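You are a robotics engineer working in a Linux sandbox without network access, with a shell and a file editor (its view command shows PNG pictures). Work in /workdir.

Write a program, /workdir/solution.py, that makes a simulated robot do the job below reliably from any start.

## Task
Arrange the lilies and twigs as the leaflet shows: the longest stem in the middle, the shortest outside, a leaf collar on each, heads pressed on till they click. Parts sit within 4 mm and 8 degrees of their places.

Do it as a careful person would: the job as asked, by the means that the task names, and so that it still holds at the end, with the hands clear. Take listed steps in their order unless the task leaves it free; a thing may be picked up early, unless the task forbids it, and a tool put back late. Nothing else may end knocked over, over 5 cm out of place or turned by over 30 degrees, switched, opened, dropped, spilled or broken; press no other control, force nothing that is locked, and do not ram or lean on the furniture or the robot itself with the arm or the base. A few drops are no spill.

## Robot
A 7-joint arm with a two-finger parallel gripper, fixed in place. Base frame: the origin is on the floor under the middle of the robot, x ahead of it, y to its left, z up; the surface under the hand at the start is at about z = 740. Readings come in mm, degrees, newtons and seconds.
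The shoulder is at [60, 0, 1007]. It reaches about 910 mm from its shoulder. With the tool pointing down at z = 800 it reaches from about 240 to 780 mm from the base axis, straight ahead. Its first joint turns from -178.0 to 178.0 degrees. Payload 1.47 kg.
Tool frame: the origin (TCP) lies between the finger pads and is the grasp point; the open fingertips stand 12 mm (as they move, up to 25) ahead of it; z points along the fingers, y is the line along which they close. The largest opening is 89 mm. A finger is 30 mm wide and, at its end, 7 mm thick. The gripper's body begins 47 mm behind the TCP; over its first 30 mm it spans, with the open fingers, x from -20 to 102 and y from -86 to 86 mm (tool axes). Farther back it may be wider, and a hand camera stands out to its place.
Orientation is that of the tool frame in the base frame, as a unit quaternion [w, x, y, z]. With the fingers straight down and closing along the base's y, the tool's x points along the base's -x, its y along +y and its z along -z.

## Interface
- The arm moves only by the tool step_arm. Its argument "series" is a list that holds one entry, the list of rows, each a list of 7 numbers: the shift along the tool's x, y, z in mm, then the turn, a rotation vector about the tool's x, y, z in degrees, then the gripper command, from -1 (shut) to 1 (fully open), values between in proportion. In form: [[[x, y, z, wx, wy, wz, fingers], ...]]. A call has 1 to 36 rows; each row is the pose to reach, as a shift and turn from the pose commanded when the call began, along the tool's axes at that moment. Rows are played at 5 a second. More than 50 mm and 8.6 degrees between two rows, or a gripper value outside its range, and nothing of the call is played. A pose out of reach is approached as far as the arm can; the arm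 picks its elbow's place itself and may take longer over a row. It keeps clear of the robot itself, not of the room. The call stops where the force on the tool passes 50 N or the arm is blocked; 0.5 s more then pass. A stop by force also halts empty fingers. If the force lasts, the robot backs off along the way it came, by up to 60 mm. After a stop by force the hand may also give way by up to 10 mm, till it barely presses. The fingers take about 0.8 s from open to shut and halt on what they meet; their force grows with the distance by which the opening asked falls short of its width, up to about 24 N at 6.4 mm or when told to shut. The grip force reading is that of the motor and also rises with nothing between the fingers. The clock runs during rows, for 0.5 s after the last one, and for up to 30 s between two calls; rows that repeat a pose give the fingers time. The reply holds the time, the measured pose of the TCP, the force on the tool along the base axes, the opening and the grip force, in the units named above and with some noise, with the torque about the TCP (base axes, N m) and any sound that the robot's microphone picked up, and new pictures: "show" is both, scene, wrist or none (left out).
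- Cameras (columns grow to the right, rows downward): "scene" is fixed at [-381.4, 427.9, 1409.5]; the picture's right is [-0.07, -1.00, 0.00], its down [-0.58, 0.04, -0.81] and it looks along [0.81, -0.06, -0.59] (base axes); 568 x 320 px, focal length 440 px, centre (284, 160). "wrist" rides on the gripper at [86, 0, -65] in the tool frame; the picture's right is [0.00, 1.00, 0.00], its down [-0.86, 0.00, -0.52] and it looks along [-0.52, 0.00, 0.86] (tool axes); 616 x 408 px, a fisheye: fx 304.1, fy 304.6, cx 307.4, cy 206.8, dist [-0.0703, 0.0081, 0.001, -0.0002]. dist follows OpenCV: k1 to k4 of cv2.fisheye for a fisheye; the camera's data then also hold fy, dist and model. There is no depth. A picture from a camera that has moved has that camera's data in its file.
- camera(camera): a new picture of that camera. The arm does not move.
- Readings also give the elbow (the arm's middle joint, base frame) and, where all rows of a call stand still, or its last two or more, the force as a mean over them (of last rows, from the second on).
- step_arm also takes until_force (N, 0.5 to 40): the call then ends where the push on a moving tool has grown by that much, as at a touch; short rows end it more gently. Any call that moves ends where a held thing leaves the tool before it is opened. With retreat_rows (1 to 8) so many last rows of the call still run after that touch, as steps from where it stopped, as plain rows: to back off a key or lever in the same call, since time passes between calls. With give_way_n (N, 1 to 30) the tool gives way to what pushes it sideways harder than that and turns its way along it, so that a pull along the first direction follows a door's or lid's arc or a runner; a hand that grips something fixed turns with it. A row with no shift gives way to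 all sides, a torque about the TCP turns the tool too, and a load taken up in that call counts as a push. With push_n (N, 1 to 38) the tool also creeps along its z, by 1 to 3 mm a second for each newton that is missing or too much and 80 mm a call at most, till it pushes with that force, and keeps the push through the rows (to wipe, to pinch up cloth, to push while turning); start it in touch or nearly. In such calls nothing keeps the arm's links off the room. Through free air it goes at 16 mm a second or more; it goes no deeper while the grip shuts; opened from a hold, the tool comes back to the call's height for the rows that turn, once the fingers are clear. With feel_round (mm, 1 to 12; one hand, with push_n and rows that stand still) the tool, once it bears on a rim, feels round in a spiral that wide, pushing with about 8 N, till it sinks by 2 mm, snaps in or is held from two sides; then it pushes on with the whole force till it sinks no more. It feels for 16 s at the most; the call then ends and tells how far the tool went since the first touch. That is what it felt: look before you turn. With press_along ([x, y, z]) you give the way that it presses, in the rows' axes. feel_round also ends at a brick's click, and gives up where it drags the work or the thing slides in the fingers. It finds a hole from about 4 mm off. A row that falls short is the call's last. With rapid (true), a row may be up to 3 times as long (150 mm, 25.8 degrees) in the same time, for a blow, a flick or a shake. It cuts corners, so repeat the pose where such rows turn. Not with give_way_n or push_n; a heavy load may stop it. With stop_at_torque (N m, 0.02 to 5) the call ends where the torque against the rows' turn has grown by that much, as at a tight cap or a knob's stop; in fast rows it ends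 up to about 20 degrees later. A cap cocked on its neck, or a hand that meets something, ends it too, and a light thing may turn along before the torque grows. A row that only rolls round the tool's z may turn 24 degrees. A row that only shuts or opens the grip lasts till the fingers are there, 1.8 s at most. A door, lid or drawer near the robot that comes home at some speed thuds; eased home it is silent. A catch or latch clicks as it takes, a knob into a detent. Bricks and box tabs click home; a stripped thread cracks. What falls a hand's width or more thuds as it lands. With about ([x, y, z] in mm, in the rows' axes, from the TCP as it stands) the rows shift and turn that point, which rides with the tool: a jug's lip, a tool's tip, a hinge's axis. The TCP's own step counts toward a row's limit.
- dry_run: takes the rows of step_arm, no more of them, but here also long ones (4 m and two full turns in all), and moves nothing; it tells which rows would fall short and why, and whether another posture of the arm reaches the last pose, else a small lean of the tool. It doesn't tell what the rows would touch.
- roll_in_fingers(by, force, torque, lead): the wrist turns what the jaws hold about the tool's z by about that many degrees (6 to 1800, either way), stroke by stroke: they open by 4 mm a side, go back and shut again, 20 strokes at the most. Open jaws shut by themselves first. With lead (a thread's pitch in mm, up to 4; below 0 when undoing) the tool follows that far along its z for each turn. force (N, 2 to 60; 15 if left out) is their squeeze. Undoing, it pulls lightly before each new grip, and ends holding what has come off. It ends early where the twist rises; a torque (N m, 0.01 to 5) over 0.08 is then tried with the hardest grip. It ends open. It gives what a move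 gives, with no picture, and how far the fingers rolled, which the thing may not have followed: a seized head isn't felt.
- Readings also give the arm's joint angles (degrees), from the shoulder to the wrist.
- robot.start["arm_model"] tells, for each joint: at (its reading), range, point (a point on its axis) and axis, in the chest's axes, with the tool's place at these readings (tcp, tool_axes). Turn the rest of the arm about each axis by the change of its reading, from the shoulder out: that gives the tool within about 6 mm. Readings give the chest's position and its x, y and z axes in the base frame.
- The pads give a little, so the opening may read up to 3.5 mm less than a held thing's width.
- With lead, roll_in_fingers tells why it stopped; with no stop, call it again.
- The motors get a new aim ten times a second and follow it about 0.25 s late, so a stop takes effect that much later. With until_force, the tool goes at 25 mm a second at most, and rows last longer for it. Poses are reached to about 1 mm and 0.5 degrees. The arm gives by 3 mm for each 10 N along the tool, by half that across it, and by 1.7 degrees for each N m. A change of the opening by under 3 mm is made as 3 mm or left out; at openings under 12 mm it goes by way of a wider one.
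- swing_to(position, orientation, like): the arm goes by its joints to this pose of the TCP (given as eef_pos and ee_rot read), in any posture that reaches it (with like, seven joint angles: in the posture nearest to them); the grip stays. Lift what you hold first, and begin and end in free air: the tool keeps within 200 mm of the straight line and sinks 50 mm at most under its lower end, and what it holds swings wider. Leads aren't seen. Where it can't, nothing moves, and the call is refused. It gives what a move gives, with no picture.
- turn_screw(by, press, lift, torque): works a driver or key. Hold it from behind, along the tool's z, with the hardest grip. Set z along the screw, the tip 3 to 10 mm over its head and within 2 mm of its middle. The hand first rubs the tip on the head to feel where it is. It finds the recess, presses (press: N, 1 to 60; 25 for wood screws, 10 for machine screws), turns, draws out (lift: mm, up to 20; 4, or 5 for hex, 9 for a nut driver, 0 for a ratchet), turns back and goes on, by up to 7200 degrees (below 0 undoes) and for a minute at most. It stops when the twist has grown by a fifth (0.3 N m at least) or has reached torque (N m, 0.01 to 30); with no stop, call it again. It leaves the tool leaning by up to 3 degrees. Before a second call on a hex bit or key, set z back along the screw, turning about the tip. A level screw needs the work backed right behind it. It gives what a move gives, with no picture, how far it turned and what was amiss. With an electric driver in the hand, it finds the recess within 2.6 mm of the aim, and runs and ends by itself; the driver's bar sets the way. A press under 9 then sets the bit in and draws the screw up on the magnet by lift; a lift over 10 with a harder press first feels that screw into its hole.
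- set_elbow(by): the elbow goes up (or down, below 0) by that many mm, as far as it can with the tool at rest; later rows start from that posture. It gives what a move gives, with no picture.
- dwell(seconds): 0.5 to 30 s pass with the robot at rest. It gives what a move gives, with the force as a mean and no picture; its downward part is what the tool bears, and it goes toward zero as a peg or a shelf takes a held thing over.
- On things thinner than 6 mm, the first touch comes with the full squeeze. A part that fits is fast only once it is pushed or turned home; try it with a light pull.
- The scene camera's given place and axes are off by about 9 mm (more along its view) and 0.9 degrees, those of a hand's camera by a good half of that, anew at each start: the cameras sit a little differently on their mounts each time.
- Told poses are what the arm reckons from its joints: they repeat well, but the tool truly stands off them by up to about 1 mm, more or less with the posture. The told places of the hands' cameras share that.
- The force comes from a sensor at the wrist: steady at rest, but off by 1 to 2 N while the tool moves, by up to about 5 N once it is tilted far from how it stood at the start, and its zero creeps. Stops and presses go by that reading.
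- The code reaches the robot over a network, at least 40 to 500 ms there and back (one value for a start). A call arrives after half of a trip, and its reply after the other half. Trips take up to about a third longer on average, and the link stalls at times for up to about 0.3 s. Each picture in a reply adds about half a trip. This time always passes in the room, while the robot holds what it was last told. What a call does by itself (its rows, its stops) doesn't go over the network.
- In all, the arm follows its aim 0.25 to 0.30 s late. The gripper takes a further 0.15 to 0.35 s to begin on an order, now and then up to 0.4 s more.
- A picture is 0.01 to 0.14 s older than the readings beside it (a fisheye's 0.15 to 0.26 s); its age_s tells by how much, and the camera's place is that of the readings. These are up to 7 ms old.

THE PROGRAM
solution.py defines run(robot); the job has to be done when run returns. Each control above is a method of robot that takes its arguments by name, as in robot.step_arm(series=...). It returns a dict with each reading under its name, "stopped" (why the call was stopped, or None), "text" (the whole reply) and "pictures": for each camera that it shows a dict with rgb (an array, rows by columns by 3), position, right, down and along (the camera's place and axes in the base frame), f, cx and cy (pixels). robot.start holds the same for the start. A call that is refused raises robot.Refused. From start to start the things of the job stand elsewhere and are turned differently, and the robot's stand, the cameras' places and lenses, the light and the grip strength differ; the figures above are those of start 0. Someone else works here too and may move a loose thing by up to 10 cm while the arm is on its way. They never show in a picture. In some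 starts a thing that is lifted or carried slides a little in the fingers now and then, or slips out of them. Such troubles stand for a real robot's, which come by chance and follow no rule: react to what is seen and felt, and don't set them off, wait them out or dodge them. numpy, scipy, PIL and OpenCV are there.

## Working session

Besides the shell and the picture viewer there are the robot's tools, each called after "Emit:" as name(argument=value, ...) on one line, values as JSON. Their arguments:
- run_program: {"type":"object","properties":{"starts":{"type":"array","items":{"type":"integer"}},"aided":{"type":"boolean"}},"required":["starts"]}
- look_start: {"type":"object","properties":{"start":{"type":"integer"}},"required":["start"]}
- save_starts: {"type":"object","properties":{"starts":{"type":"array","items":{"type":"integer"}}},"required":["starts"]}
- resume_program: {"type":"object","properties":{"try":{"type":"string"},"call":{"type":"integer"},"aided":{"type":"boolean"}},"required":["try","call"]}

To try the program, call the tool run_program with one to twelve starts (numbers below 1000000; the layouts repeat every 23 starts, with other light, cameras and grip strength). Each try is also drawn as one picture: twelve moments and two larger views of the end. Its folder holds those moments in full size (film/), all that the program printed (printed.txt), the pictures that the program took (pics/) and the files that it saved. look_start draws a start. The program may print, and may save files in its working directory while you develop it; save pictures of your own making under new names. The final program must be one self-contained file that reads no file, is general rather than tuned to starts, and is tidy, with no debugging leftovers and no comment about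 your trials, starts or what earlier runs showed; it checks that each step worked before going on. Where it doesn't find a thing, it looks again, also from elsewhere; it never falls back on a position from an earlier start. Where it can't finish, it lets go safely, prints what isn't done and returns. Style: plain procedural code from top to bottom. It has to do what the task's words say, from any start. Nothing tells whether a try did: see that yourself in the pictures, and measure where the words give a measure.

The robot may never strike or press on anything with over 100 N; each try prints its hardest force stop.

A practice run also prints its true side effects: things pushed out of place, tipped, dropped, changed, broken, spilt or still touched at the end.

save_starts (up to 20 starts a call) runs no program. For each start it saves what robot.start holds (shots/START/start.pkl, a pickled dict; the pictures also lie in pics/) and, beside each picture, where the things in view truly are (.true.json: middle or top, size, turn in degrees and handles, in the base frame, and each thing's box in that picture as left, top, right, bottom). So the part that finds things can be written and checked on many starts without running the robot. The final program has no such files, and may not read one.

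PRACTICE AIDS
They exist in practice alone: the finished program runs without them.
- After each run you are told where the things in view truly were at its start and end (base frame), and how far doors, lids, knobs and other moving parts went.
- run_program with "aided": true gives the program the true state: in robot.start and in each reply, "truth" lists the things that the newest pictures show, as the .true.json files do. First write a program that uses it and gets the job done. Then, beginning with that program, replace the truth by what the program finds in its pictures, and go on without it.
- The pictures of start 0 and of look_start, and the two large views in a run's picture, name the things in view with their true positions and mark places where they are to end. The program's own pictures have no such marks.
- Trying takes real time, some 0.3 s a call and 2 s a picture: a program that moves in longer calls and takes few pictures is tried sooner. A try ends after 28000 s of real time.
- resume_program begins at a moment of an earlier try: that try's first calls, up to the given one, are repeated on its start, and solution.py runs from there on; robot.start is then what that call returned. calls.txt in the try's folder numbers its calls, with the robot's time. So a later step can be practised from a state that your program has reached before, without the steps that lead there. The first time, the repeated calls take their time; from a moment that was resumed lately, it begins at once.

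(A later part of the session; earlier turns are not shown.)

```bash
cd /workdir; wc -l src/*.py dev/*.py; cat src/p1.py
```

```text
   245 src/p1.py
   283 src/p2.py
   205 src/p3.py
   242 src/p4.py
   344 src/p5.py
   211 src/p6.py
    39 dev/ba.py
    72 dev/cam.py
    32 dev/e1.py
    30 dev/e2.py
    17 dev/e3.py
    13 dev/e4.py
    24 dev/e5.py
    35 dev/e6.py
    22 dev/e7.py
    31 dev/kin.py
    33 dev/off.py
     1 dev/s5.py
    10 dev/sheet.py
    25 dev/t1.py
    16 dev/t2.py
    27 dev/t3.py
     8 dev/t4.py
    15 dev/t5.py
    23 dev/t6.py
    99 dev/xlib.py
  2102 total
"""Arranges silk lilies and willow twigs in their stand, in the order of the leaflet.

Lengths are in mm and angles in degrees. A pose is a 4 x 4 matrix, in the base frame unless
said otherwise. A part's origin is the middle of its foot and its z runs along its axis.
"""
from functools import cache
from itertools import product
from types import SimpleNamespace as Record

import cv2
import numpy as np
from numpy.linalg import inv, norm
from scipy.optimize import least_squares
from scipy.spatial import cKDTree
from scipy.spatial.transform import Rotation

S = Record()    # what is known of the robot and the table; filled in by run()


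class Trouble(Exception):
    """A step did not work out and has to be begun again from a fresh look."""


# ---------------------------------------------------------------- geometry

UP = np.array([0.0, 0.0, 1.0])


def unit(v):
    return v / (norm(v, axis=-1, keepdims=True) + 1e-9)


def vectors(x, y, z):
    return np.stack(np.broadcast_arrays(x, y, z), -1).astype(float)


def pose_of(position, axes=np.eye(3)):
    position, axes = np.asarray(position, float), np.asarray(axes, float)
    pose = np.zeros(np.broadcast_shapes(position.shape[:-1], axes.shape[:-2]) + (4, 4))
    pose[..., :3, :3], pose[..., :3, 3], pose[..., 3, 3] = axes, position, 1
    return pose


def shift(x=0, y=0, z=0):
    return pose_of(vectors(x, y, z))


def turn(x=0, y=0, z=0):
    """The rotation by this rotation vector."""
    vector = vectors(x, y, z)
    axes = Rotation.from_rotvec(vector.reshape(-1, 3), degrees=True).as_matrix()
    return pose_of(np.zeros(3), axes.reshape(vector.shape[:-1] + (3, 3)))


def hand_axes(heading, tilt):
    """The tool pointing down, its camera toward the heading, its fingers leaning that way by tilt."""
    return turn(z=heading) @ turn(y=np.negative(tilt)) @ turn(x=180)


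def rotation_vector(pose):
    return Rotation.from_matrix(pose[..., :3, :3]).as_rotvec(degrees=True)


def apply(pose, points):
    """Points (n, 3) carried by one pose or by a stack of poses."""
    return np.asarray(points) @ np.swapaxes(pose[..., :3, :3], -1, -2) + pose[..., None, :3, 3]


def point_of(pose, x=0, y=0, z=0):
    return pose[..., :3, :3] @ np.array([x, y, z], float) + pose[..., :3, 3]


def between(a, b, shares):
    """Poses on the straight way from a to b."""
    way = inv(a) @ b
    shares = np.asarray(shares, float)[:, None]
    return a @ pose_of(shares * way[:3, 3]) @ turn(*(shares * rotation_vector(way)).T)


def apart(a, b):
    """The distance and the angle between two poses."""
    way = inv(a) @ b
    return norm(way[..., :3, 3], axis=-1), norm(rotation_vector(way), axis=-1)


def bearing(v):
    return np.degrees(np.arctan2(v[..., 1], v[..., 0]))


def cos(angle):
    return np.cos(np.radians(angle))


def sin(angle):
    return np.sin(np.radians(angle))


def combinations(*values):
    """Every combination of the values, as one flat array for each argument."""
    return [a.ravel() for a in np.meshgrid(*values, indexing="ij")]


def ramp(value, zero, one):
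    return np.clip((value - zero) / (one - zero), 0, 1)


# ---------------------------------------------------------------- the parts and the fixtures

TABLE, GREEN, PLANT, WHITE, YELLOW, BRASS, WOOD, BARK, THING = range(9)    # colour classes

STEM_LENGTH = {"long": 150, "medium": 125, "short": 100}
TWIG_LENGTH = 209.5
BUD_HEIGHTS = np.array([71, 91, 107, 122, 140, 156, 172, 190, 206])
BUD_ANGLES = 137.5 * np.arange(9)
SOCKET_DEPTH, RACK_DEPTH = 27.5, 30
COLLAR_DROP = 52.5    # a collar rests this far under the top of its stem
HEAD_DEPTH = 12.5     # a head has clicked when the stem is this deep in it

# The sockets in the stand's frame: x and y of the mouth, then the lean toward x and toward y.
SOCKET_TABLE = [(-131.5, -22, -10, 0), (-65.5, -22, -5, 0), (0, -22, 0, 0), (65.5, -22, 5, 0),
                (131.5, -22, 10, 0), (-102.5, 30, -7, 7), (-34.7, 30, -3, 7), (34.7, 30, 3, 7),
                (102.5, 30, 7, 7)]
SOCKETS = [shift(x, y, 65.5) @ turn(-back, side) @ shift(z=-SOCKET_DEPTH)
           for x, y, side, back in SOCKET_TABLE]

# The fixtures' footprints (x and y from, x and y to), their heights, and the pegs of the board.
FOOTPRINTS = {"board": (-120, -140, 120, 140), "rack": (-82, -132, 82, 132),
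              "stand": (-165, -52, 165, 52), "leaflet": (-210, 0, 210, 195)}
HEIGHTS = {"board": 12, "rack": 36, "stand": 42, "leaflet": 265}
PEGS = np.array([(x, y, 18) for x, ys in ((70, (-115, -57.5, 0, 57.5, 115)), (-10, (-95, 0, 95)),
                                          (-95, (-47.5, 47.5))) for y in ys])

# The leaflet's steps: which part goes to which socket, and how it is turned there.
STEPS = [("twig", 5, 0), ("twig", 6, 0), ("twig", 7, 0), ("twig", 8, 0),
         ("long", 2, 0), ("medium", 1, 0), ("medium", 3, 0), ("short", 0, 0), ("short", 4, 0),
         ("collar", 0, 55), ("collar", 4, 125), ("collar", 1, 115), ("collar", 3, 65),
         ("collar", 2, 80),
         ("white", 0, 0), ("white", 4, 0), ("yellow", 1, 0), ("yellow", 3, 0), ("white", 2, 0)]
RODS, HEADS = ("twig", *STEM_LENGTH), ("white", "yellow")
NAMES = {"twig": "twig", **{kind: f"{kind} stem" for kind in STEM_LENGTH}, "collar": "leaf collar",
         **{kind: f"{kind} head" for kind in HEADS}}

# A shape is made of:
#   tubes: bodies of revolution (pose, h0, r0, h1, r1, colour, ends that show against others),
#   rims:  fixed edge points (points, outward directions, colour),
#   balls: spheres (x, y, z, radius) that fill it,
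#   patches: convex pieces (corners, colour), for telling what hides what.


def balls_along(profile, pitch=5):
    heights, radii = np.transpose(profile)
    h = np.linspace(heights[0], heights[-1], int(np.ptp(heights) / pitch) + 2)
    return np.column_stack([0 * h, 0 * h, h, np.interp(h, heights, radii)])


def blade(profile, angles):
    """The edges, their outward directions, the ribs and the strips of leaves round the axis.

    The profile lists radius, height and half width from the root to the tip."""
    r, h, w = np.transpose(profile)
    tip = unit(vectors(r[-1] - r[-2], 0, h[-1] - h[-2]))
    edge = np.vstack([vectors(r, w, h)[:-1], vectors(r, -w, h)[:-1], [[r[-1], 0, h[-1]]]])
    out = np.vstack([[[0, 1, 0]] * (len(r) - 1), [[0, -1, 0]] * (len(r) - 1), [tip]])
    spins = turn(z=angles)
    strips = np.stack([vectors(r, side * w, h)[k:len(r) - 1 + k] for k in (0, 1) for side in (1, -1)], 1)
    return *[apply(spins, p).reshape(-1, 3) for p in (edge, out, vectors(r, 0, h)[:-1])], [
        apply(spin, strip) for spin in spins for strip in strips]


def patches_of(tubes, strips, colour):
    angle = np.arange(0, 360, 30)
    ring = vectors(cos(angle), sin(angle), 0)
    return [(np.vstack([r0 * ring + h0 * UP, r1 * ring + h1 * UP]), shade)
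            for _, h0, r0, h1, r1, shade, _ in tubes] + [(strip, colour) for strip in strips]


def stem_shape(length):
    bead = length - 53
    return Record(tubes=[(np.eye(4), 0, 3, length, 3, GREEN, (0, 1)),
                         (np.eye(4), bead - 2.5, 5, bead - 1, 5, GREEN, ())], rims=[],
                  balls=np.vstack([balls_along([(3, 3), (length - 2, 3)]), [0, 0, bead - 2, 5.5]]),
                  middle=length / 2, band=2)


def twig_shape():
    buds = vectors(4.8 * cos(BUD_ANGLES), 4.8 * sin(BUD_ANGLES), BUD_HEIGHTS)
    return Record(tubes=[(np.eye(4), 0, 3, TWIG_LENGTH, 2.2, BARK, (0, 1))], rims=[], buds=buds,
                  balls=np.vstack([balls_along([(3, 3), (TWIG_LENGTH - 1, 2.3)]),
                                   np.column_stack([buds, np.full(9, 3.2)])]),
                  middle=TWIG_LENGTH / 2, band=2)


def collar_shape():
    leaf = [(12, 13.7, 5.2), (17, 20, 7.1), (22, 24, 7.3), (27, 27, 6.7), (32, 28.4, 5.3),
            (37, 28.8, 3.2), (41.4, 28.2, 0)]
    edge, out, rib, strips = blade(leaf, [0, 180])
    tubes, fill = [(np.eye(4), 0, 7, 15, 7, GREEN, (0, 1))], np.vstack([edge * [1, 0.7, 1], rib])
    return Record(tubes=tubes, rims=[(edge, out, GREEN)], patches=patches_of(tubes, strips, GREEN),
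                  balls=np.vstack([balls_along([(6, 7), (9, 7)]),
                                   np.column_stack([fill, np.full(len(fill), 2)])]),
                  middle=12, band=2)


def head_shape(colour):
    petal = [(17, 51, 7.8), (19, 56, 8), (22.5, 60, 5.8), (27.4, 61.3, 0)]
    edge, out, rib, strips = blade(petal, np.arange(0, 360, 60))
    tubes = [(np.eye(4), 0, 6.75, 18, 6.75, GREEN, (0,)), (np.eye(4), 18, 7.4, 30.6, 13.4, PLANT, ()),
             (np.eye(4), 30.6, 13.4, 50, 17.9, colour, ())]
    fill = np.vstack([edge, rib])
    return Record(tubes=tubes, rims=[(edge, out, colour)], patches=patches_of(tubes, strips, colour),
                  balls=np.vstack([balls_along([(5, 6.75), (17, 6.75), (31, 12.5), (46, 16.5)]),
                                   np.column_stack([fill, np.full(len(fill), 1.5)])]),
                  middle=30, band=2)


def block_shape(length, width, height, colour, corner=0):
    """A block on the table, known by its upright sides."""
    x, y = np.linspace(-1, 1, 14) * (length / 2 - corner - 4), np.linspace(-1, 1, 10) * (
        width / 2 - corner - 4)
    edge = np.vstack([vectors(x, width / 2, 0), vectors(x, -width / 2, 0),
                      vectors(length / 2, y, 0), vectors(-length / 2, y, 0)])
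    out = np.repeat([[0, 1, 0], [0, -1, 0], [1, 0, 0], [-1, 0, 0]], [14, 14, 10, 10], axis=0)
    return Record(tubes=[], rims=[], sides=(edge, out, colour),
                  size=np.array([length, width, height]), middle=0, band=7)


def stand_shape():
    shape = block_shape(330, 105, 35, WOOD, corner=25)
    shape.tubes = [(socket, 10, 6.75, SOCKET_DEPTH, 6.75, BRASS, (1,)) for socket in SOCKETS]
    return shape


def leaflet_shape():
    """The leaflet's origin is the middle of its front edge; its face leans back along y."""
    x, rise = np.linspace(-200, 200, 20), np.linspace(10, 250, 12)
    edge = np.vstack([vectors(x, 0, 1), vectors(210, 0.6 * rise, rise),
                      vectors(-210, 0.6 * rise, rise)])
    out = np.repeat([[0, -1, 0], [1, 0, 0], [-1, 0, 0]], [20, 12, 12], axis=0)
    return Record(tubes=[], rims=[(edge, out, THING)], middle=0, band=8)


SHAPES = {"twig": twig_shape(), "collar": collar_shape(), "white": head_shape(WHITE),
          "yellow": head_shape(YELLOW), "stand": stand_shape(), "leaflet": leaflet_shape(),
          "board": block_shape(240, 280, 12, WOOD), "rack": block_shape(165, 265, 36, WOOD),
          **{name: stem_shape(length) for name, length in STEM_LENGTH.items()}}
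```

```bash
cd /workdir; cat src/p2.py src/p3.py
```

```text
# ---------------------------------------------------------------- pictures

def chroma(rgb):
    """Log ratios of red and of blue to green, and the brightness."""
    light = cv2.GaussianBlur(rgb.astype(np.float32), (0, 0), 0.6) + 5
    red, green, blue = np.moveaxis(np.log(light), -1, 0)
    return red - green, blue - green, light.mean(-1)


def colour_cast(samples):
    """How the camera tints white, judged by the blue table top, the bluest large thing in view."""
    u, v, light = np.concatenate([np.reshape(s, (3, -1)) for s in samples], axis=1)
    u, v = u[light > 50], v[light > 50]
    top = v - u > np.percentile(v - u, 75)
    return np.median(u[top]) + 0.12, np.median(v[top]) - 0.13


def matte(rgb, core):
    """A map of pure pixels, widened by the share that the mixed pixels round them have of it."""
    weight = cv2.GaussianBlur(core ** 2, (0, 0), 1.3)[..., None] + 1e-4
    pure = cv2.GaussianBlur(rgb * core[..., None] ** 2, (0, 0), 1.3) / weight
    near = cv2.dilate(core, cv2.getStructuringElement(cv2.MORPH_ELLIPSE, (5, 5)))
    off = norm(rgb - pure, axis=-1) * (near > 0.05)
    return np.maximum(core, ramp(near, 0.2, 0.7) * ramp(off / (cv2.dilate(off, np.ones((5, 5))) + 1), 0.8, 0.1))


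def colour_maps(rgb, cast):
    """For each colour class, how much each pixel belongs to it."""
    u, v, light = chroma(rgb)
    u, v, rgb = u - cast[0], v - cast[1], rgb.astype(np.float32)
    warm = u - v
    around = cv2.morphologyEx(light, cv2.MORPH_CLOSE, np.ones((27, 27)))
    maps = np.empty((9,) + u.shape, np.float32)
    maps[TABLE] = ramp(-warm, 0.05, 0.15) * ramp(u, -0.3, -0.23)
    maps[THING] = 1 - maps[TABLE]
    near_green = cv2.dilate(ramp(np.minimum(-u, -v), 0.03, 0.14), np.ones((5, 5)))
    maps[GREEN] = ramp(-1.5 * u - v, 0.12, 0.5) * near_green
    maps[PLANT] = matte(rgb, ramp(np.minimum(0.07 - u, -0.16 - v), 0, 0.12))
    maps[WHITE] = (ramp(warm, -0.19, -0.08) * ramp(warm, 0.32, 0.17) * ramp(v, -0.3, -0.18)
                   * ramp(light / np.median(light), 0.35, 0.55))
    maps[YELLOW] = matte(rgb, ramp(-v, 0.45, 0.65) * ramp(u, -0.15, 0))
    maps[BRASS] = ramp(-v, 0.22, 0.45) * ramp(u, -0.08, 0.04)
    maps[WOOD] = ramp(warm, 0.04, 0.22) * ramp(v, -0.65, -0.5) * ramp(u, -0.05, 0.03)
    maps[BARK] = ramp(light / around, 0.85, 0.55) * ramp(u, -0.08, 0.04)
    return maps


def to_pixels(lens, points):
    """Pixel columns and rows of points given in the camera's frame."""
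    x, y, z = np.moveaxis(np.asarray(points, np.float32), -1, 0)
    if "dist" in lens:
        r = np.hypot(x, y) + 1e-6
        angle = np.minimum(np.arctan2(r, z), 1.5)
        k, a2 = [float(c) for c in lens["dist"]], angle * angle
        scale = angle * (1 + a2 * (k[0] + a2 * (k[1] + a2 * (k[2] + a2 * k[3])))) / r
    else:
        scale = 1 / np.maximum(z, 1)
    return (float(lens["f"]) * x * scale + float(lens["cx"]),
            float(lens.get("fy", lens["f"])) * y * scale + float(lens["cy"]))


def to_rays(lens, pixels):
    """Directions of the fisheye's pixels in the camera's frame."""
    flat = (pixels - [lens["cx"], lens["cy"]]) / [lens["f"], lens["fy"]]
    bent = angle = norm(flat, axis=1)
    for _ in range(10):
        angle = bent / np.polyval([*lens["dist"][::-1], 1], angle * angle)
    return np.column_stack([unit(flat) * np.sin(angle)[:, None], np.cos(angle)])


def told_eye(picture):
    axes = np.column_stack([picture["right"], picture["down"], picture["along"]])
    return pose_of(picture["position"], Rotation.from_matrix(axes).as_matrix())


def eye_of(view):
    return view.told @ view.mount


def blank_out(view, hulls):
    """The view with the convex hulls of these point sets (base frame) marked as unknown."""
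    mask = np.zeros(view.maps.shape[1:], np.uint8)
    for points in hulls:
        pixels = np.stack(to_pixels(view.lens, apply(inv(eye_of(view)), points)), -1)
        cv2.fillConvexPoly(mask, cv2.convexHull(np.round(pixels).astype(np.int32)), 1)
    hidden = cv2.dilate(mask, np.ones((5, 5))) > 0
    return Record(**{**vars(view), "maps": np.where(hidden, np.float32(np.nan), view.maps)})


def make_view(picture, cast, mount):
    maps = colour_maps(picture["rgb"], cast)
    row, column = np.indices(maps.shape[1:])
    rim = np.hypot(column - picture["cx"], row - picture["cy"]) > 0.48 * maps.shape[2]
    maps[:, rim & ("dist" in picture)] = maps[:, [0, -1]] = np.nan
    return Record(lens=picture, told=told_eye(picture), mount=mount, maps=maps)


def hand_view(picture, gap):
    """A picture of the hand's camera, with the hand itself marked as unknown."""
    view = make_view(picture, S.cast, S.mount)
    view.tool = view.told @ inv(S.camera)
    low, high = hand_boxes(gap)
    return blank_out(view, [apply(view.tool, box_points(a, b))
                            for a, b in zip(low[:-CAMERA_BOXES], high[:-CAMERA_BOXES])])


def sample(view, points, colours):
    """How much the view shows these colours at points (m, n, 3) of the camera's frame."""
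    count, height, width = view.maps.shape
    column, row = to_pixels(view.lens, points)
    row = np.clip(row, 0, height - 1) + np.float32(height) * np.asarray(colours, np.float32)
    stack = view.maps.reshape(count * height, width)
    return np.vstack([cv2.remap(stack, column[k:k + 30000], row[k:k + 30000], cv2.INTER_LINEAR,
                                borderValue=np.nan) for k in range(0, len(row), 30000)])


def seen_colour(views, points, colours, unseen=0.0):
    """The mean over the views, nearer ones counting more, at points (m, n, 3) of the base frame."""
    total = weight = 0
    for view in views:
        local = apply(inv(eye_of(view)).astype(np.float32), points.astype(np.float32))
        value = sample(view, local, colours)
        near = np.where(np.isnan(value), 0, (400 / norm(local, axis=-1)) ** 3)
        total, weight = total + near * np.nan_to_num(value), weight + near
    return (total + 0.02 * unseen) / (weight + 0.02)


def calibrate(pictures):
    """How the hand's camera truly sits, from features that several of its pictures share."""
    sift, matcher = cv2.SIFT_create(contrastThreshold=0.02), cv2.BFMatcher()
    features = []
    for picture in pictures:
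        keys, codes = sift.detectAndCompute(cv2.cvtColor(picture["rgb"], cv2.COLOR_RGB2GRAY), None)
        features.append((np.array([key.pt for key in keys]) - 0.25, codes))
    told, matches = np.array([told_eye(picture) for picture in pictures]), []
    for i, j in zip(*np.triu_indices(len(pictures), 1)):
        for best, second in matcher.knnMatch(features[i][1], features[j][1], k=2):
            a, b = features[i][0][best.queryIdx], features[j][0][best.trainIdx]
            if best.distance < 0.7 * second.distance and norm(a - b) > 5:
                matches.append((i, j, *a, *b))
    matches = np.array(matches)
    first, second = matches[:, :2].astype(int).T
    rays = to_rays(pictures[0], matches[:, 2:4]), to_rays(pictures[0], matches[:, 4:])

    def misses(error):
        eyes = told @ shift(*error[:3]) @ turn(*error[3:])
        a, b = [np.einsum("nij,nj->ni", eyes[k, :3, :3], r) for k, r in zip((first, second), rays)]
        base = eyes[second, :3, 3] - eyes[first, :3, 3]
        na, nb = np.cross(base, a), np.cross(base, b)
        miss = pictures[0]["f"] * (na * b).sum(1) / np.sqrt((na ** 2 + nb ** 2).sum(1) + 1e-6)
        return np.r_[miss, error / [50, 50, 50, 5, 5, 5]]

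    error = np.zeros(6)
    for scale in (3, 1, 0.3):
        error = least_squares(misses, error, loss="cauchy", f_scale=scale).x
    return shift(*error[:3]) @ turn(*error[3:])


# ---------------------------------------------------------------- fitting shapes to pictures

def tube_outline(tube, eye):
    """Points on the outline of a body of revolution seen from the eye, and their normals."""
    frame, h0, r0, h1, r1, colour, ends = tube
    x, y, z = apply(inv(frame), [eye])[0]
    reach, slope = np.hypot(x, y) + 1e-6, (r1 - r0) / (h1 - h0)
    share = np.linspace(0.06, 0.94, max(2, int(np.sqrt(h1 - h0) * 1.3)))
    h, r = np.tile(h0 + share * (h1 - h0), 2), np.tile(r0 + share * (r1 - r0), 2)
    graze = np.degrees(np.arccos(np.clip((r + slope * (z - h)) / reach, -1, 1)))
    angle, lift = graze * np.repeat([1, -1], len(share)), np.full(len(h), -slope)
    for end in ends:
        he, re, sign = (h1, r1, 1) if end else (h0, r0, -1)
        half = np.linspace(-70, 70, 7) + (180 if (z - he) * sign > 0 else 0)
        h, r = np.r_[h, np.full(7, he)], np.r_[r, np.full(7, re)]
        angle, lift = np.r_[angle, half], np.r_[lift, sign * np.abs(cos(half))]
    angle = angle + np.degrees(np.arctan2(y, x))
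    return (apply(frame, vectors(r * cos(angle), r * sin(angle), h)),
            vectors(cos(angle), sin(angle), lift) @ frame[:3, :3].T, colour)


def own_colours(shape, eye, points):
    """The colour that the shape itself shows at these points, seen from the eye; TABLE beside it."""
    sight = shape.middle * UP - eye
    across = np.linalg.svd(sight[None])[2][1:].T

    def pixels(p):
        flat = (p - eye) @ across * (sight @ sight / ((p - eye) @ sight))[:, None]
        return np.clip(np.round(3 * flat + 160), 0, 319).astype(np.int32)

    canvas = np.full((320, 320), TABLE, np.uint8)
    corners = np.split(pixels(np.vstack([patch for patch, _ in shape.patches])),
                       np.cumsum([len(patch) for patch, _ in shape.patches]))
    for k in np.argsort(-norm([patch.mean(0) - eye for patch, _ in shape.patches], axis=1)):
        cv2.fillConvexPoly(canvas, cv2.convexHull(corners[k]), shape.patches[k][1])
    return canvas.T[tuple(pixels(points).T)]


def outline(shape, eye, band=None):
    """Pairs of points just inside and just outside the shape's outline, seen from the eye.

    Gives the inner and outer points, their colours, and which of them lie on the round body."""
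    pieces = [tube_outline(tube, eye) for tube in shape.tubes]
    on_body = sum(len(piece[0]) for piece in pieces) if hasattr(shape, "balls") else 0
    pieces += shape.rims
    if hasattr(shape, "sides"):
        edge, out, colour = shape.sides
        far = ((eye - edge) * out).sum(1, keepdims=True) < 0
        pieces.append((edge + far * shape.size[2] * UP, out, colour))
    if hasattr(shape, "buds"):
        buds = shape.buds[(unit(eye - shape.buds) * unit(shape.buds * [1, 1, 0])).sum(1) > -0.1]
        for out in (UP, -UP, unit(np.cross(buds, UP)), unit(np.cross(UP, buds))):
            pieces.append((buds + out * [2.6, 2.6, 4.8], out + 0 * buds, WHITE))
    points, out = [np.vstack([piece[k] for piece in pieces]) for k in (0, 1)]
    colours = np.concatenate([np.full(len(piece[0]), piece[2]) for piece in pieces])
    sight = unit(points - eye)
    out = unit(out - sight * (out * sight).sum(1, keepdims=True))
    fine = np.minimum(norm(points - eye, axis=1, keepdims=True) / 250, shape.band)
    bands = [band] if band else [fine, shape.band]
    offsets, points = np.vstack([out * b for b in bands]), np.vstack([points] * len(bands))
    pairs = (points - offsets, points + offsets, np.tile(colours, len(bands)),
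             np.tile(np.arange(len(colours)) < on_body, len(bands)))
    if not hasattr(shape, "patches"):
        return pairs
    inside, outside = own_colours(shape, eye, np.vstack(pairs[:2])).reshape(2, -1)
    return [values[(inside == pairs[2]) & (outside == TABLE)] for values in pairs]


def contrast(shape, view, poses, unspun, about, band=None):
    """For each pose, how well the outline parts the colours, pair by pair; NaN where unseen."""
    to_eye = inv(eye_of(view))
    inner, outer, colours, on_body = outline(shape, inv(to_eye @ about)[:3, 3], band)
    result = np.empty((len(poses), len(colours)), np.float32)
    for chosen, frames in ((on_body, unspun), (~on_body, poses)):
        if chosen.any():
            frames = (to_eye @ frames).astype(np.float32)
            a, b = [sample(view, apply(frames, p[chosen].astype(np.float32)), colours[chosen])
                    for p in (inner, outer)]
            result[:, chosen] = a - 0.85 * b
    return result


def match(shape, pose, views):
    """How well the shape shows at this pose, from 0 to 1, and the share of it that is in view."""
    values = np.concatenate([[np.nan]] + [contrast(shape, view, pose[None], pose[None], pose)[0]
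                                          for view in views])
    seen = ~np.isnan(values)
    return values[seen].sum() / (seen.sum() + 1), seen.mean()


def fit(shape, pose, views, spread, rounds=16, band=None, pivot=None, trust=0.0005):
    """The pose nearby at which the shape fits the views best, by an evolving cloud of trials.

    spread gives the uncertainty along and about the pivot's x, y and z; zero holds that fixed."""
    random, spread = np.random.default_rng(0), np.array(spread, float)
    pivot = shift(z=shape.middle) if pivot is None else pivot
    mean, cover = np.zeros(6), np.eye(6)
    rank = np.log(20.5) - np.log(np.arange(1, 21))
    rank /= rank.sum()

    def poses_at(steps):
        x, y, z, a, b, c = (steps * spread).T
        unspun = pose @ pivot @ shift(x, y, z) @ turn(a, b) @ inv(pivot)
        return unspun @ turn(z=c), unspun

    for _ in range(rounds):
        steps = mean + random.standard_normal((120, 6)) @ np.linalg.cholesky(cover).T
        steps[0] = mean
        poses, unspun = poses_at(steps)
        unspun = unspun @ turn(z=mean[5] * spread[5])
        values = np.hstack([contrast(shape, view, poses, unspun, poses[0], band) for view in views])
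        score = np.nansum(values, 1) / (values.shape[1] + 1) - trust * (steps ** 2).sum(1)
        best = steps[np.argsort(-score)[:20]] - mean
        cover = 0.3 * cover + 0.7 * (best.T * rank) @ best + 1e-6 * np.eye(6)
        mean = mean + rank @ best
    return poses_at(mean)[0]


def best_views(views, point, count):
    """The views that show the point, the nearest first."""
    shown = [(norm(eye_of(view)[:3, 3] - point), k) for k, view in enumerate(views)
             if not np.isnan(sample(view, apply(inv(eye_of(view)), [[point]]), [TABLE])[0, 0])]
    return [views[k] for _, k in sorted(shown)[:count]]


# ---------------------------------------------------------------- the hand and what is in its way

FULL_GAP = 88.8
CAMERA_BOXES = 3


def fingertip(gap):
    """How far the fingertips stand ahead of the TCP at this opening."""
    return np.interp(gap, [0, 20, 40, 56, 70, 80, 88.8], [24.4, 24.1, 22.5, 20.3, 17.3, 14.3, 11])


def hand_boxes(gap):
    """The low and high corners of boxes that fill the hand; the camera's boxes come last."""
    tip, side = fingertip(gap), gap / 2
    finger = [(-15, side, tip - 15, 15, side + 6.5, tip),
              (-15, side, tip - 37, 15, side + 11.5, tip - 15),
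              (-15, side + 2, tip - 52, 15, side + 20, tip - 36),
              (-16, 8, -47, 16, min(side + 34, 70), tip - 48),
              (-16, 8, -80, 16, min(side + 48, 86), -40)]
    boxes = finger + [(x0, -y1, z0, x1, -y0, z1) for x0, y0, z0, x1, y1, z1 in finger]
    boxes += [(-20, -50, -85, 20, 50, -47), (-42, -50, -150, 38, 50, -85),
              (76, -13, -86, 103, 13, -58), (55, -10, -112, 92, 10, -80),
              (30, -10, -140, 68, 10, -100)]
    boxes = np.array(boxes, np.float32)
    return boxes[:, :3], boxes[:, 3:]


def box_points(low, high):
    """The corners of a box and the middles of its edges and faces."""
    return vectors(*combinations(*np.linspace(low, high, 3).T))


def moved_balls(pose, balls, grow=0.0):
    return np.column_stack([apply(pose, balls[:, :3]), balls[:, 3] + grow])


@cache
def fixture_balls(name):
    """Spheres along a fixture's upper edges and in its pegs or sockets."""
    x0, y0, x1, y1 = FOOTPRINTS[name]
    top = HEIGHTS[name] - 2
    corners = vectors([x0, x1, x1, x0, x0], [y0, y0, y1, y1, y0], top)
    if name == "leaflet":
        corners = vectors([x0, x0, x1, x1], [0, 0.6 * top, 0.6 * top, 0], [0, top, top, 0])
    edges = np.vstack([np.linspace(a, b, int(norm(b - a) / 10))
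                       for a, b in zip(corners, corners[1:])])
    balls = [np.column_stack([edges, np.full(len(edges), 2)])]
    if name == "board":
        balls.append(np.column_stack([PEGS, np.full(len(PEGS), 4.5)]))
    if name == "stand":
        balls += [moved_balls(socket, balls_along([(8, 8.5), (21, 8.5)])) for socket in SOCKETS]
    return np.vstack(balls)


def obstacles(target=None):
    """Spheres for all that stands on the table, with a margin round all but the target."""
    balls = [moved_balls(pose, fixture_balls(name)) for name, pose in S.fixtures.items()]
    balls += [moved_balls(place_of(part), SHAPES[part.kind].balls, 1.5)
              for part in S.parts if part is not target]
    return np.vstack([np.zeros((0, 4))] + balls)


def solid_distance(points):
    """About how far the points are from the table, the fixtures' bodies and the walls."""
    distance = np.minimum(points[..., 2] - S.floor, depth_in(S.outline, points, walls_only=True))
    for name, pose in S.fixtures.items():
        x, y, z = np.moveaxis(apply(inv(pose).astype(points.dtype), points), -1, 0)
        x0, y0, x1, y1 = FOOTPRINTS[name]
        front = (0.6 * z - y) / 1.17 - 5 if name == "leaflet" else y0 - y
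        beside = np.maximum(np.maximum(x0 - x, x - x1), np.maximum(front, y - y1)) - 1.5
        distance = np.minimum(distance, np.maximum(beside, z - HEIGHTS[name]))
    return distance


def ball_distance(poses, gap, balls):
    """For each pose of the tool, how far the hand is from the nearest of the spheres."""
    local = apply(inv(poses), balls[:, :3]).astype(np.float32)
    low, high = hand_boxes(gap)
    pose, ball = np.nonzero((np.abs(local - [30, 0, -62]) < [125, 135, 140]).all(-1))
    outside = np.abs(local[pose, ball][:, None] - (low + high) / 2) - (high - low) / 2
    distance = np.full(len(poses), 45.0)
    np.minimum.at(distance, pose, norm(np.maximum(outside, 0), axis=-1).min(1) - balls[ball, 3])
    return distance


def spheres_distance(centres, radii, balls):
    """For each set of spheres (m, n, 3), how far it is from the solids and from other spheres."""
    distance = solid_distance(centres) - radii
    if len(balls):
        reach, nearest = cKDTree(balls[:, :3]).query(centres)
        distance = np.minimum(distance, reach - balls[nearest, 3] - radii)
    return distance.min(-1)


def hand_distance(poses, gap):
    """For each pose of the tool, how far the hand is from the solids."""
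    points = np.vstack([box_points(*box) for box in zip(*hand_boxes(gap))]).astype(np.float32)
    return solid_distance(apply(poses.astype(np.float32), points)).min(-1)


def load_distance(poses, load, balls):
    """For each pose of the tool, how far the part in it is from everything else."""
    held = moved_balls(load.in_hand, SHAPES[load.kind].balls)
    return spheres_distance(apply(poses, held[:, :3]), held[:, 3], balls)


def clearance(poses, gap=None):
    """For each pose of the tool, how far the hand and what it holds are from everything else."""
    balls, gap = obstacles(), S.gap if gap is None else gap
    distance = np.minimum(ball_distance(poses, gap, balls), hand_distance(poses, gap))
    return np.minimum(distance, load_distance(poses, S.load, balls)) if S.load else distance


def line(a, b, pitch=8):
    """Poses close together on the straight way from a to b."""
    distance, angle = apart(a, b)
    return between(a, b, np.linspace(0, 1, int((distance + 3 * angle) / pitch) + 2))


# ---------------------------------------------------------------- the arm's postures

def arm_model(start):
    model = start["arm_model"]
    chest = pose_of(start["chest position"], np.transpose(start["chest axes"]))
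    axes = unit(np.array(model["axis"]) @ chest[:3, :3].T)
    tool = chest @ pose_of(model["tcp"], np.transpose(model["tool_axes"]))
    tool[:3, :3] = Rotation.from_matrix(tool[:3, :3]).as_matrix()
    return Record(at=np.array(model["at"]), limits=np.transpose(model["range"]), axes=axes,
                  points=apply(chest, model["point"]), tool=tool,
                  crosses=np.cross(np.eye(3), axes[:, None]))


def forward(joints):
    """For postures (n, 7): the tool's poses, and a point on each joint's axis and its direction."""
    angles = (joints - S.arm.at)[..., None, None]
    spins = np.eye(3) + sin(angles) * S.arm.crosses + (1 - cos(angles)) * (S.arm.crosses @ S.arm.crosses)
    spin, offset, points, axes = np.eye(3)[None], np.zeros((len(joints), 3)), [], []
    for k, point in enumerate(S.arm.points):
        points.append(spin @ point + offset)
        spin = spin @ spins[:, k]
        axes.append(spin @ S.arm.axes[k])
        offset = points[-1] - spin @ point
    return pose_of(offset, spin) @ S.arm.tool, np.stack(points, 1), np.stack(axes, 1)


def solve(poses, joints, rounds=20):
    """The postures near the given ones that reach the poses, and whether each does."""
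    low, high = S.arm.limits + [[7], [-7]]
    joints = np.broadcast_to(joints, (len(poses), 7))
    for _ in range(rounds):
        tools, points, axes = forward(joints)
        error = np.hstack([poses[:, :3, 3] - tools[:, :3, 3], 200 * np.radians(
            rotation_vector(poses[:, :3, :3] @ tools[:, :3, :3].transpose(0, 2, 1)))])
        effect = np.concatenate([np.cross(axes, tools[:, None, :3, 3] - points), 200 * axes], 2)
        for _ in range(2):
            change = (effect @ np.linalg.solve(effect.transpose(0, 2, 1) @ effect + 100 * np.eye(6),
                                               error[..., None]))[..., 0]
            stuck = ((joints <= low) & (change < 0)) | ((joints >= high) & (change > 0))
            effect = effect * ~stuck[..., None]
        change = np.degrees(change)
        change *= np.minimum(1, 25 / (np.abs(change).max(1, keepdims=True) + 1e-9))
        joints = np.clip(joints + change, low, high)
    return joints, norm(error, axis=1) < 0.5


def arm_distance(joints):
    """For each posture, how far the arm's links are from everything on the table."""
    tools, points, _ = forward(joints)
    flange, back = points[:, 6], tools[:, :3, 2]
    knots = np.stack([flange - 25 * back, flange - 97 * back, points[:, 5], points[:, 3]], 1)
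    centres = np.concatenate([np.linspace(knots[:, k], knots[:, k + 1], count, axis=1)
                              for k, count in enumerate((3, 3, 9))], 1)
    return spheres_distance(centres, np.repeat([46, 52, 60], [3, 3, 9]), obstacles())


def strain(joints):
    """How awkward postures are: twisted, stretched, folded back or near a joint's limit."""
    margin = np.minimum(joints - S.arm.limits[0], S.arm.limits[1] - joints)
    return (0.2 * np.abs(joints[:, 2]) + 0.1 * np.abs(joints[:, 4]) + 0.03 * np.abs(joints[:, 6])
            + 1.5 * np.maximum(0, 28 - margin).sum(1) + 2 * np.maximum(0, -38 - joints[:, 1])
            + 1.5 * np.maximum(0, joints[:, 3] - 135))


def best_postures(stops):
    """For each series of poses (m, k, 4, 4): a posture at its first pose from which the others are
    reached in turn, and its cost; the cost is infinite where there is none."""
    twist, wrist = combinations([0, -45, 45], np.arange(4))
    seeds = np.zeros((len(stops), len(twist), 7)) + [0, 10, 0, 85, 0, 0, 0]
    seeds[..., 0] = bearing(stops[:, :1, :3, 3].reshape(-1, 1, 3) - S.arm.points[0]) - 0.5 * twist
    seeds[..., 2], seeds[..., 4:6] = twist, np.array([(0, 75), (80, 70), (-80, 70), (0, -10)])[wrist]
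    seeds, stops = seeds.reshape(-1, 7), np.repeat(stops, len(twist), 0)
    seeds[:, 6] = bearing((inv(forward(seeds)[0]) @ stops[:, 0])[:, :3, 0])
    first, reached = solve(stops[:, 0], seeds, 25)
    cost, joints = np.where(reached, 0.0, np.inf), first.copy()
    for k in range(stops.shape[1]):
        live = np.isfinite(cost)
        if live.any():
            after, reached = solve(stops[live, k], joints[live], 8)
            fine = reached & (np.abs(after - joints[live]).max(1) < 45) & (arm_distance(after) > 5)
            cost[live] = np.maximum(cost[live], np.where(fine, strain(after), np.inf))
            joints[live] = after
    best = cost.reshape(-1, len(twist)).argmin(1) + np.arange(0, len(cost), len(twist))
    return first[best], cost[best]
```

```bash
cd /workdir; cat src/p4.py
```

```text
# ---------------------------------------------------------------- finding things

GOOD_MATCH = {"collar": 0.52, **dict.fromkeys(HEADS, 0.42), **dict.fromkeys(RODS, 0.38)}
FAIR_MATCH = 0.32


def level_grid(centre, radius, pitch, height):
    steps = np.arange(-radius, radius + 1, pitch)
    return vectors(centre[0] + steps[None], centre[1] + steps[:, None], height)


def in_rectangle(points, rectangle, margin=0):
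    x0, y0, x1, y1 = np.add(rectangle, [-margin, -margin, margin, margin])
    x, y = points[..., 0], points[..., 1]
    return (x > x0) & (x < x1) & (y > y0) & (y < y1)


def over_fixture(name, points, margin=0):
    return in_rectangle(apply(inv(S.fixtures[name]), points), FOOTPRINTS[name], margin)


def depth_in(polygon, points, walls_only=False):
    """How far inside a convex polygon the points lie, seen from above.

    Only edges that the robot stands well inside of can have a wall along them."""
    inward = unit((np.roll(polygon, -1, 0) - polygon)[:, ::-1] * [-1, 1])
    base = -(inward * polygon).sum(1)
    chosen = base > (300 if walls_only else -np.inf)
    return (points[..., :2] @ inward[chosen].T + base[chosen]).min(-1, initial=1000)


def hull_of(points):
    hull = cv2.convexHull(np.ascontiguousarray(points[:, :2], np.float32))
    return cv2.approxPolyDP(hull, 8, True)[:, 0].astype(float)


def find_table(views):
    """The outline of the table top."""
    grid = level_grid((400, 0), 1200, 10, S.table)
    top = (seen_colour(views, grid, TABLE) > 0.7) & (norm(grid[..., :2], axis=-1) > 170)
    top = cv2.morphologyEx(top.astype(np.uint8), cv2.MORPH_OPEN, np.ones((3, 3)))
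    count, labels = cv2.connectedComponents(cv2.dilate(top, np.ones((11, 11))))
    if count < 2:
        raise Trouble("the table was not seen")
    return hull_of(grid[(labels == np.bincount(labels[top > 0]).argmax()) & (top > 0)])


def support_height(points):
    """The height of what lies under these points."""
    height = np.full(points.shape[:-1], float(S.table))
    for name in set(S.fixtures) - {"leaflet"}:
        height[over_fixture(name, points)] = S.table + HEIGHTS[name]
    return height


def find_fixture(name, views, centre, radius):
    """The pose of the board, the rack, the stand or the leaflet, or None."""
    colour, rise, box = {"board": (WOOD, 12, FOOTPRINTS[name]), "rack": (WOOD, 30, FOOTPRINTS[name]),
                         "stand": (THING, 30, FOOTPRINTS[name]),
                         "leaflet": (THING, 0, (-210, 0, 210, 70))}[name]
    grid = level_grid(centre, radius + 240, 6, S.table + rise)
    shown = seen_colour(views, grid, colour, unseen=0.4) - 0.4
    shown[depth_in(S.outline, grid) < 10] = -0.2
    for other in set(S.fixtures) - {name}:
        shown[over_fixture(other, grid, 8)] = -0.2
    cells, best = level_grid((0, 0), 240, 6, 0), (-np.inf, None)
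    for yaw in range(0, 360 if name == "leaflet" else 180, 5):
        local = apply(turn(z=-yaw), cells)
        inside = in_rectangle(local, box)
        band = in_rectangle(local, box, 24) & ~inside
        if name == "leaflet":
            band &= local[..., 1] < box[3]
        score = cv2.filter2D(shown, -1, inside / inside.sum() - band / band.sum())[40:-40, 40:-40]
        if score.max() > best[0]:
            x, y, _ = grid[40:-40, 40:-40].reshape(-1, 3)[score.argmax()]
            best = score.max(), shift(x, y, S.table) @ turn(z=yaw)
    views = best_views(views, best[1][:3, 3], 6)
    if not views:
        return None
    poses = [fit(SHAPES[name], best[1] @ turn(z=flip), views, (5, 5, 0, 0, 0, 2))
             for flip in ((0, 180) if name in ("stand", "board") else (0,))]
    scores = np.array([match(SHAPES[name], pose, views)[0] for pose in poses])
    if scores.max() < 0.4:
        return None
    if name == "board":
        pegs = PEGS[:, None] + vectors(*combinations([-2, 0, 2], [-2, 0, 2], [-2]))
        scores = [np.median(seen_colour(views, apply(pose, pegs), BARK).max(1)) for pose in poses]
    return poses[np.argmax(scores)]


def place_of(part):
    """The pose of a part; one that is in place rides with the stand."""
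    return part.pose if part.step is None else S.fixtures["stand"] @ part.pose


def middle_of(part):
    return point_of(place_of(part), z=SHAPES[part.kind].middle)


def hull_points(kind, pose):
    balls = SHAPES[kind].balls
    return apply(pose, (balls[:, None, :3] + balls[:, None, 3:] * np.vstack(
        [np.eye(3), -np.eye(3)])).reshape(-1, 3))


def without(views, parts):
    """The views with these parts marked as unknown."""
    return [blank_out(view, [hull_points(part.kind, place_of(part)) for part in parts])
            for view in views]


def refit(kind, pose, views, spread=3.0, lean=6.0):
    """The pose of a part that is roughly known, and how well it matches there."""
    shape, slide, spin = SHAPES[kind], 1, 12
    if kind in RODS:
        lean, spin = lean / 3, 0
        if pose[2, 2] > 0.95 and over_fixture("rack", pose[None, :3, 3])[0]:
            pose, slide = shift(z=S.table + HEIGHTS["rack"] - RACK_DEPTH - pose[2, 3]) @ pose, 0.1
    if spread > 1.5:
        pose = fit(shape, pose, views, (spread, spread, spread * slide, lean, lean, spin), 7, band=3)
        spread, lean = 1.5, lean / 2
    if kind == "twig":
        pose = max(pose @ turn(z=np.arange(0, 360, 15)), key=lambda p: match(shape, p, views)[0])
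    spin = 0 if kind in STEM_LENGTH else 8
    pose = fit(shape, pose, views, (spread, spread, spread * slide, lean, lean, spin), 12)
    return pose, match(shape, pose, views)[0]


def resting_axes(kind, upright):
    """The ways in which a part may be turned where it rests."""
    if kind in RODS and upright:
        return np.eye(4)[None]
    if kind in RODS:
        yaw, tilt = combinations(np.arange(0, 360, 5), [78, 90, 102])
        return turn(z=yaw) @ turn(y=tilt)
    if kind == "collar" and upright:
        return turn(z=np.arange(0, 180, 15))
    if kind == "collar":
        yaw, roll, tilt = combinations(np.arange(0, 360, 20), [-18, 0, 18], [85, 160])
        return turn(z=yaw) @ turn(y=roll) @ turn(x=tilt)
    yaw, tilt = combinations(np.arange(0, 360, 15), [60, 76])
    axes = np.vstack([turn(z=yaw) @ turn(y=tilt), turn(x=[0, 180])])
    return np.vstack([axes, axes @ turn(z=30)])


def identify(kind, upright, colour, spot, views):
    """The best pose for a part of this kind that shows this colour at this spot, and its match."""
    shape, steps = SHAPES[kind], np.arange(-2, 3)
    if kind in RODS:
        along = [RACK_DEPTH + 35] if upright else np.arange(0, 2 * shape.middle, 5)
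        offsets = shift(*combinations([-2, 0, 2], [-2, 0, 2], along))
    elif colour == GREEN:
        offsets = shift(*combinations(2.5 * steps, 2.5 * steps, 8 + 2.5 * steps))
    else:
        offsets = shift(*combinations(4 * steps, 4 * steps, 44 + 4 * steps))
    trials = []
    for rest in pose_of(spot) @ resting_axes(kind, upright):
        poses = rest @ inv(offsets)
        about = poses[len(poses) // 2]
        score = sum(np.nansum(contrast(shape, view, poses, poses, about, 2.5) - 0.25, 1)
                    for view in views[:4])
        trials.append((score.max(), poses[score.argmax()]))
    trials.sort(key=lambda trial: -trial[0])
    return max((refit(kind, pose, views) for _, pose in trials[:2]), key=lambda result: result[1])


def stem_kind(spot, views):
    """Which of the stems stands at this spot over the rack, by the height at which green ends."""
    def step_at_top(kind):
        top = S.table + HEIGHTS["rack"] - RACK_DEPTH + STEM_LENGTH[kind]
        points = vectors(spot[0], spot[1], top + np.array([[-15, -10, -5, 7, 11, 15]]))
        return sum(np.nan_to_num(sample(view, apply(inv(eye_of(view)), points), [GREEN] * 6)
                                 @ [1, 1, 1, -1, -1, -1])[0] for view in views)
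    return max(STEM_LENGTH, key=step_at_top)


def missing(kind):
    known = S.parts + [S.load] * bool(S.load)
    return sum(step[0] == kind for step in STEPS) - sum(part.kind == kind for part in known)


# What is searched for, the plainest first: kinds, upright, colour, heights, and the blob's size.
SEARCHES = [(("twig",), True, BARK, (12, 25, 35, 52, 68), 1.5),
            (tuple(STEM_LENGTH), True, GREEN, (12, 25, 35, 45, 58), 1.5),
            (("yellow",), False, YELLOW, (18, 30, 46), 10), (("white",), False, WHITE, (18, 30, 46), 10),
            (("collar",), True, GREEN, (8,), 3), (("white",), False, GREEN, (8,), 3),
            (("collar",), False, GREEN, (8,), 3),
            (("twig",), False, BARK, (5,), 1.5),
            *[((kind,), False, GREEN, (4,), 1.5) for kind in STEM_LENGTH]]


def blobs(views, grid, wanted, colour, rises, size):
    """How much a blob of this colour and size stands out over each cell, and at what height."""
    shown = np.zeros(grid.shape[:2] + (len(rises),), np.float32)
    cells = cv2.dilate(wanted.astype(np.uint8), np.ones((25, 25))) > 0
    shown[cells] = seen_colour(views, grid[cells][:, None] + np.outer(rises, UP), colour)
    if colour in (WHITE, YELLOW):
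        shown = cv2.morphologyEx(shown, cv2.MORPH_CLOSE, np.ones((7, 7)))
    shown = cv2.GaussianBlur(shown, (0, 0), size / 3) - cv2.GaussianBlur(shown, (0, 0), 8 + size / 3)
    shown = shown.reshape(grid.shape[:2] + (-1,)) * wanted[..., None]
    if colour in (WHITE, YELLOW):
        return shown.max(-1), np.array(rises)[shown.argmax(-1)]
    return shown.mean(-1), np.full(wanted.shape, rises[len(rises) // 2])


def find_parts(views, centre, radius):
    """Searches the views round this place for all parts whose whereabouts are not known."""
    grid = level_grid(centre, radius + 40, 3, 0)
    grid[..., 2] = support_height(grid)
    wanted = (depth_in(S.outline, grid) > -10) & (norm((grid - centre)[..., :2], axis=-1) < radius)
    wanted &= ~over_fixture("leaflet", grid) & (norm(grid[..., :2], axis=-1) < 980)
    views, doubtful = without(views, S.parts), []
    for kinds, upright, colour, rises, size in SEARCHES:
        cells = wanted & over_fixture("rack", grid) if upright and kinds[0] in RODS else wanted
        if not any(map(missing, kinds)) or not cells.any():
            continue
        shown, height = blobs(views, grid, cells, colour, rises, size)
        failures = 0
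        while any(map(missing, kinds)) and shown.max() > 0.25 and failures < 6:
            cell = np.unravel_index(shown.argmax(), shown.shape)
            spot = grid[cell] + height[cell] * UP
            shown[norm(grid - grid[cell], axis=-1) < 10 + 2 * size] = 0
            near = best_views(views, spot, 5)
            if not near or seen_colour(views, spot + size * np.eye(3)[None], colour).max() < 0.3:
                continue
            kind = stem_kind(spot, best_views(views, spot, 8)) if len(kinds) > 1 else kinds[0]
            pose, score = identify(kind, upright, colour, spot, near)
            log('  found', kind, upright, spot, '%.2f' % score, pose[:3, 2])  #D
            part = Record(kind=kind, pose=pose, step=None, failures=0, tried=[], score=score)
            if score > GOOD_MATCH[kind] and missing(kind):
                S.parts.append(part)
                views = without(views, [part])
            else:
                doubtful.append(part)
                failures += 1
    for part in sorted(doubtful, key=lambda part: -part.score):
        score, seen = match(SHAPES[part.kind], part.pose, best_views(views, middle_of(part), 5))
        if missing(part.kind) and score > FAIR_MATCH and seen > 0.3:
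            S.parts.append(part)
            views = without(views, [part])
```

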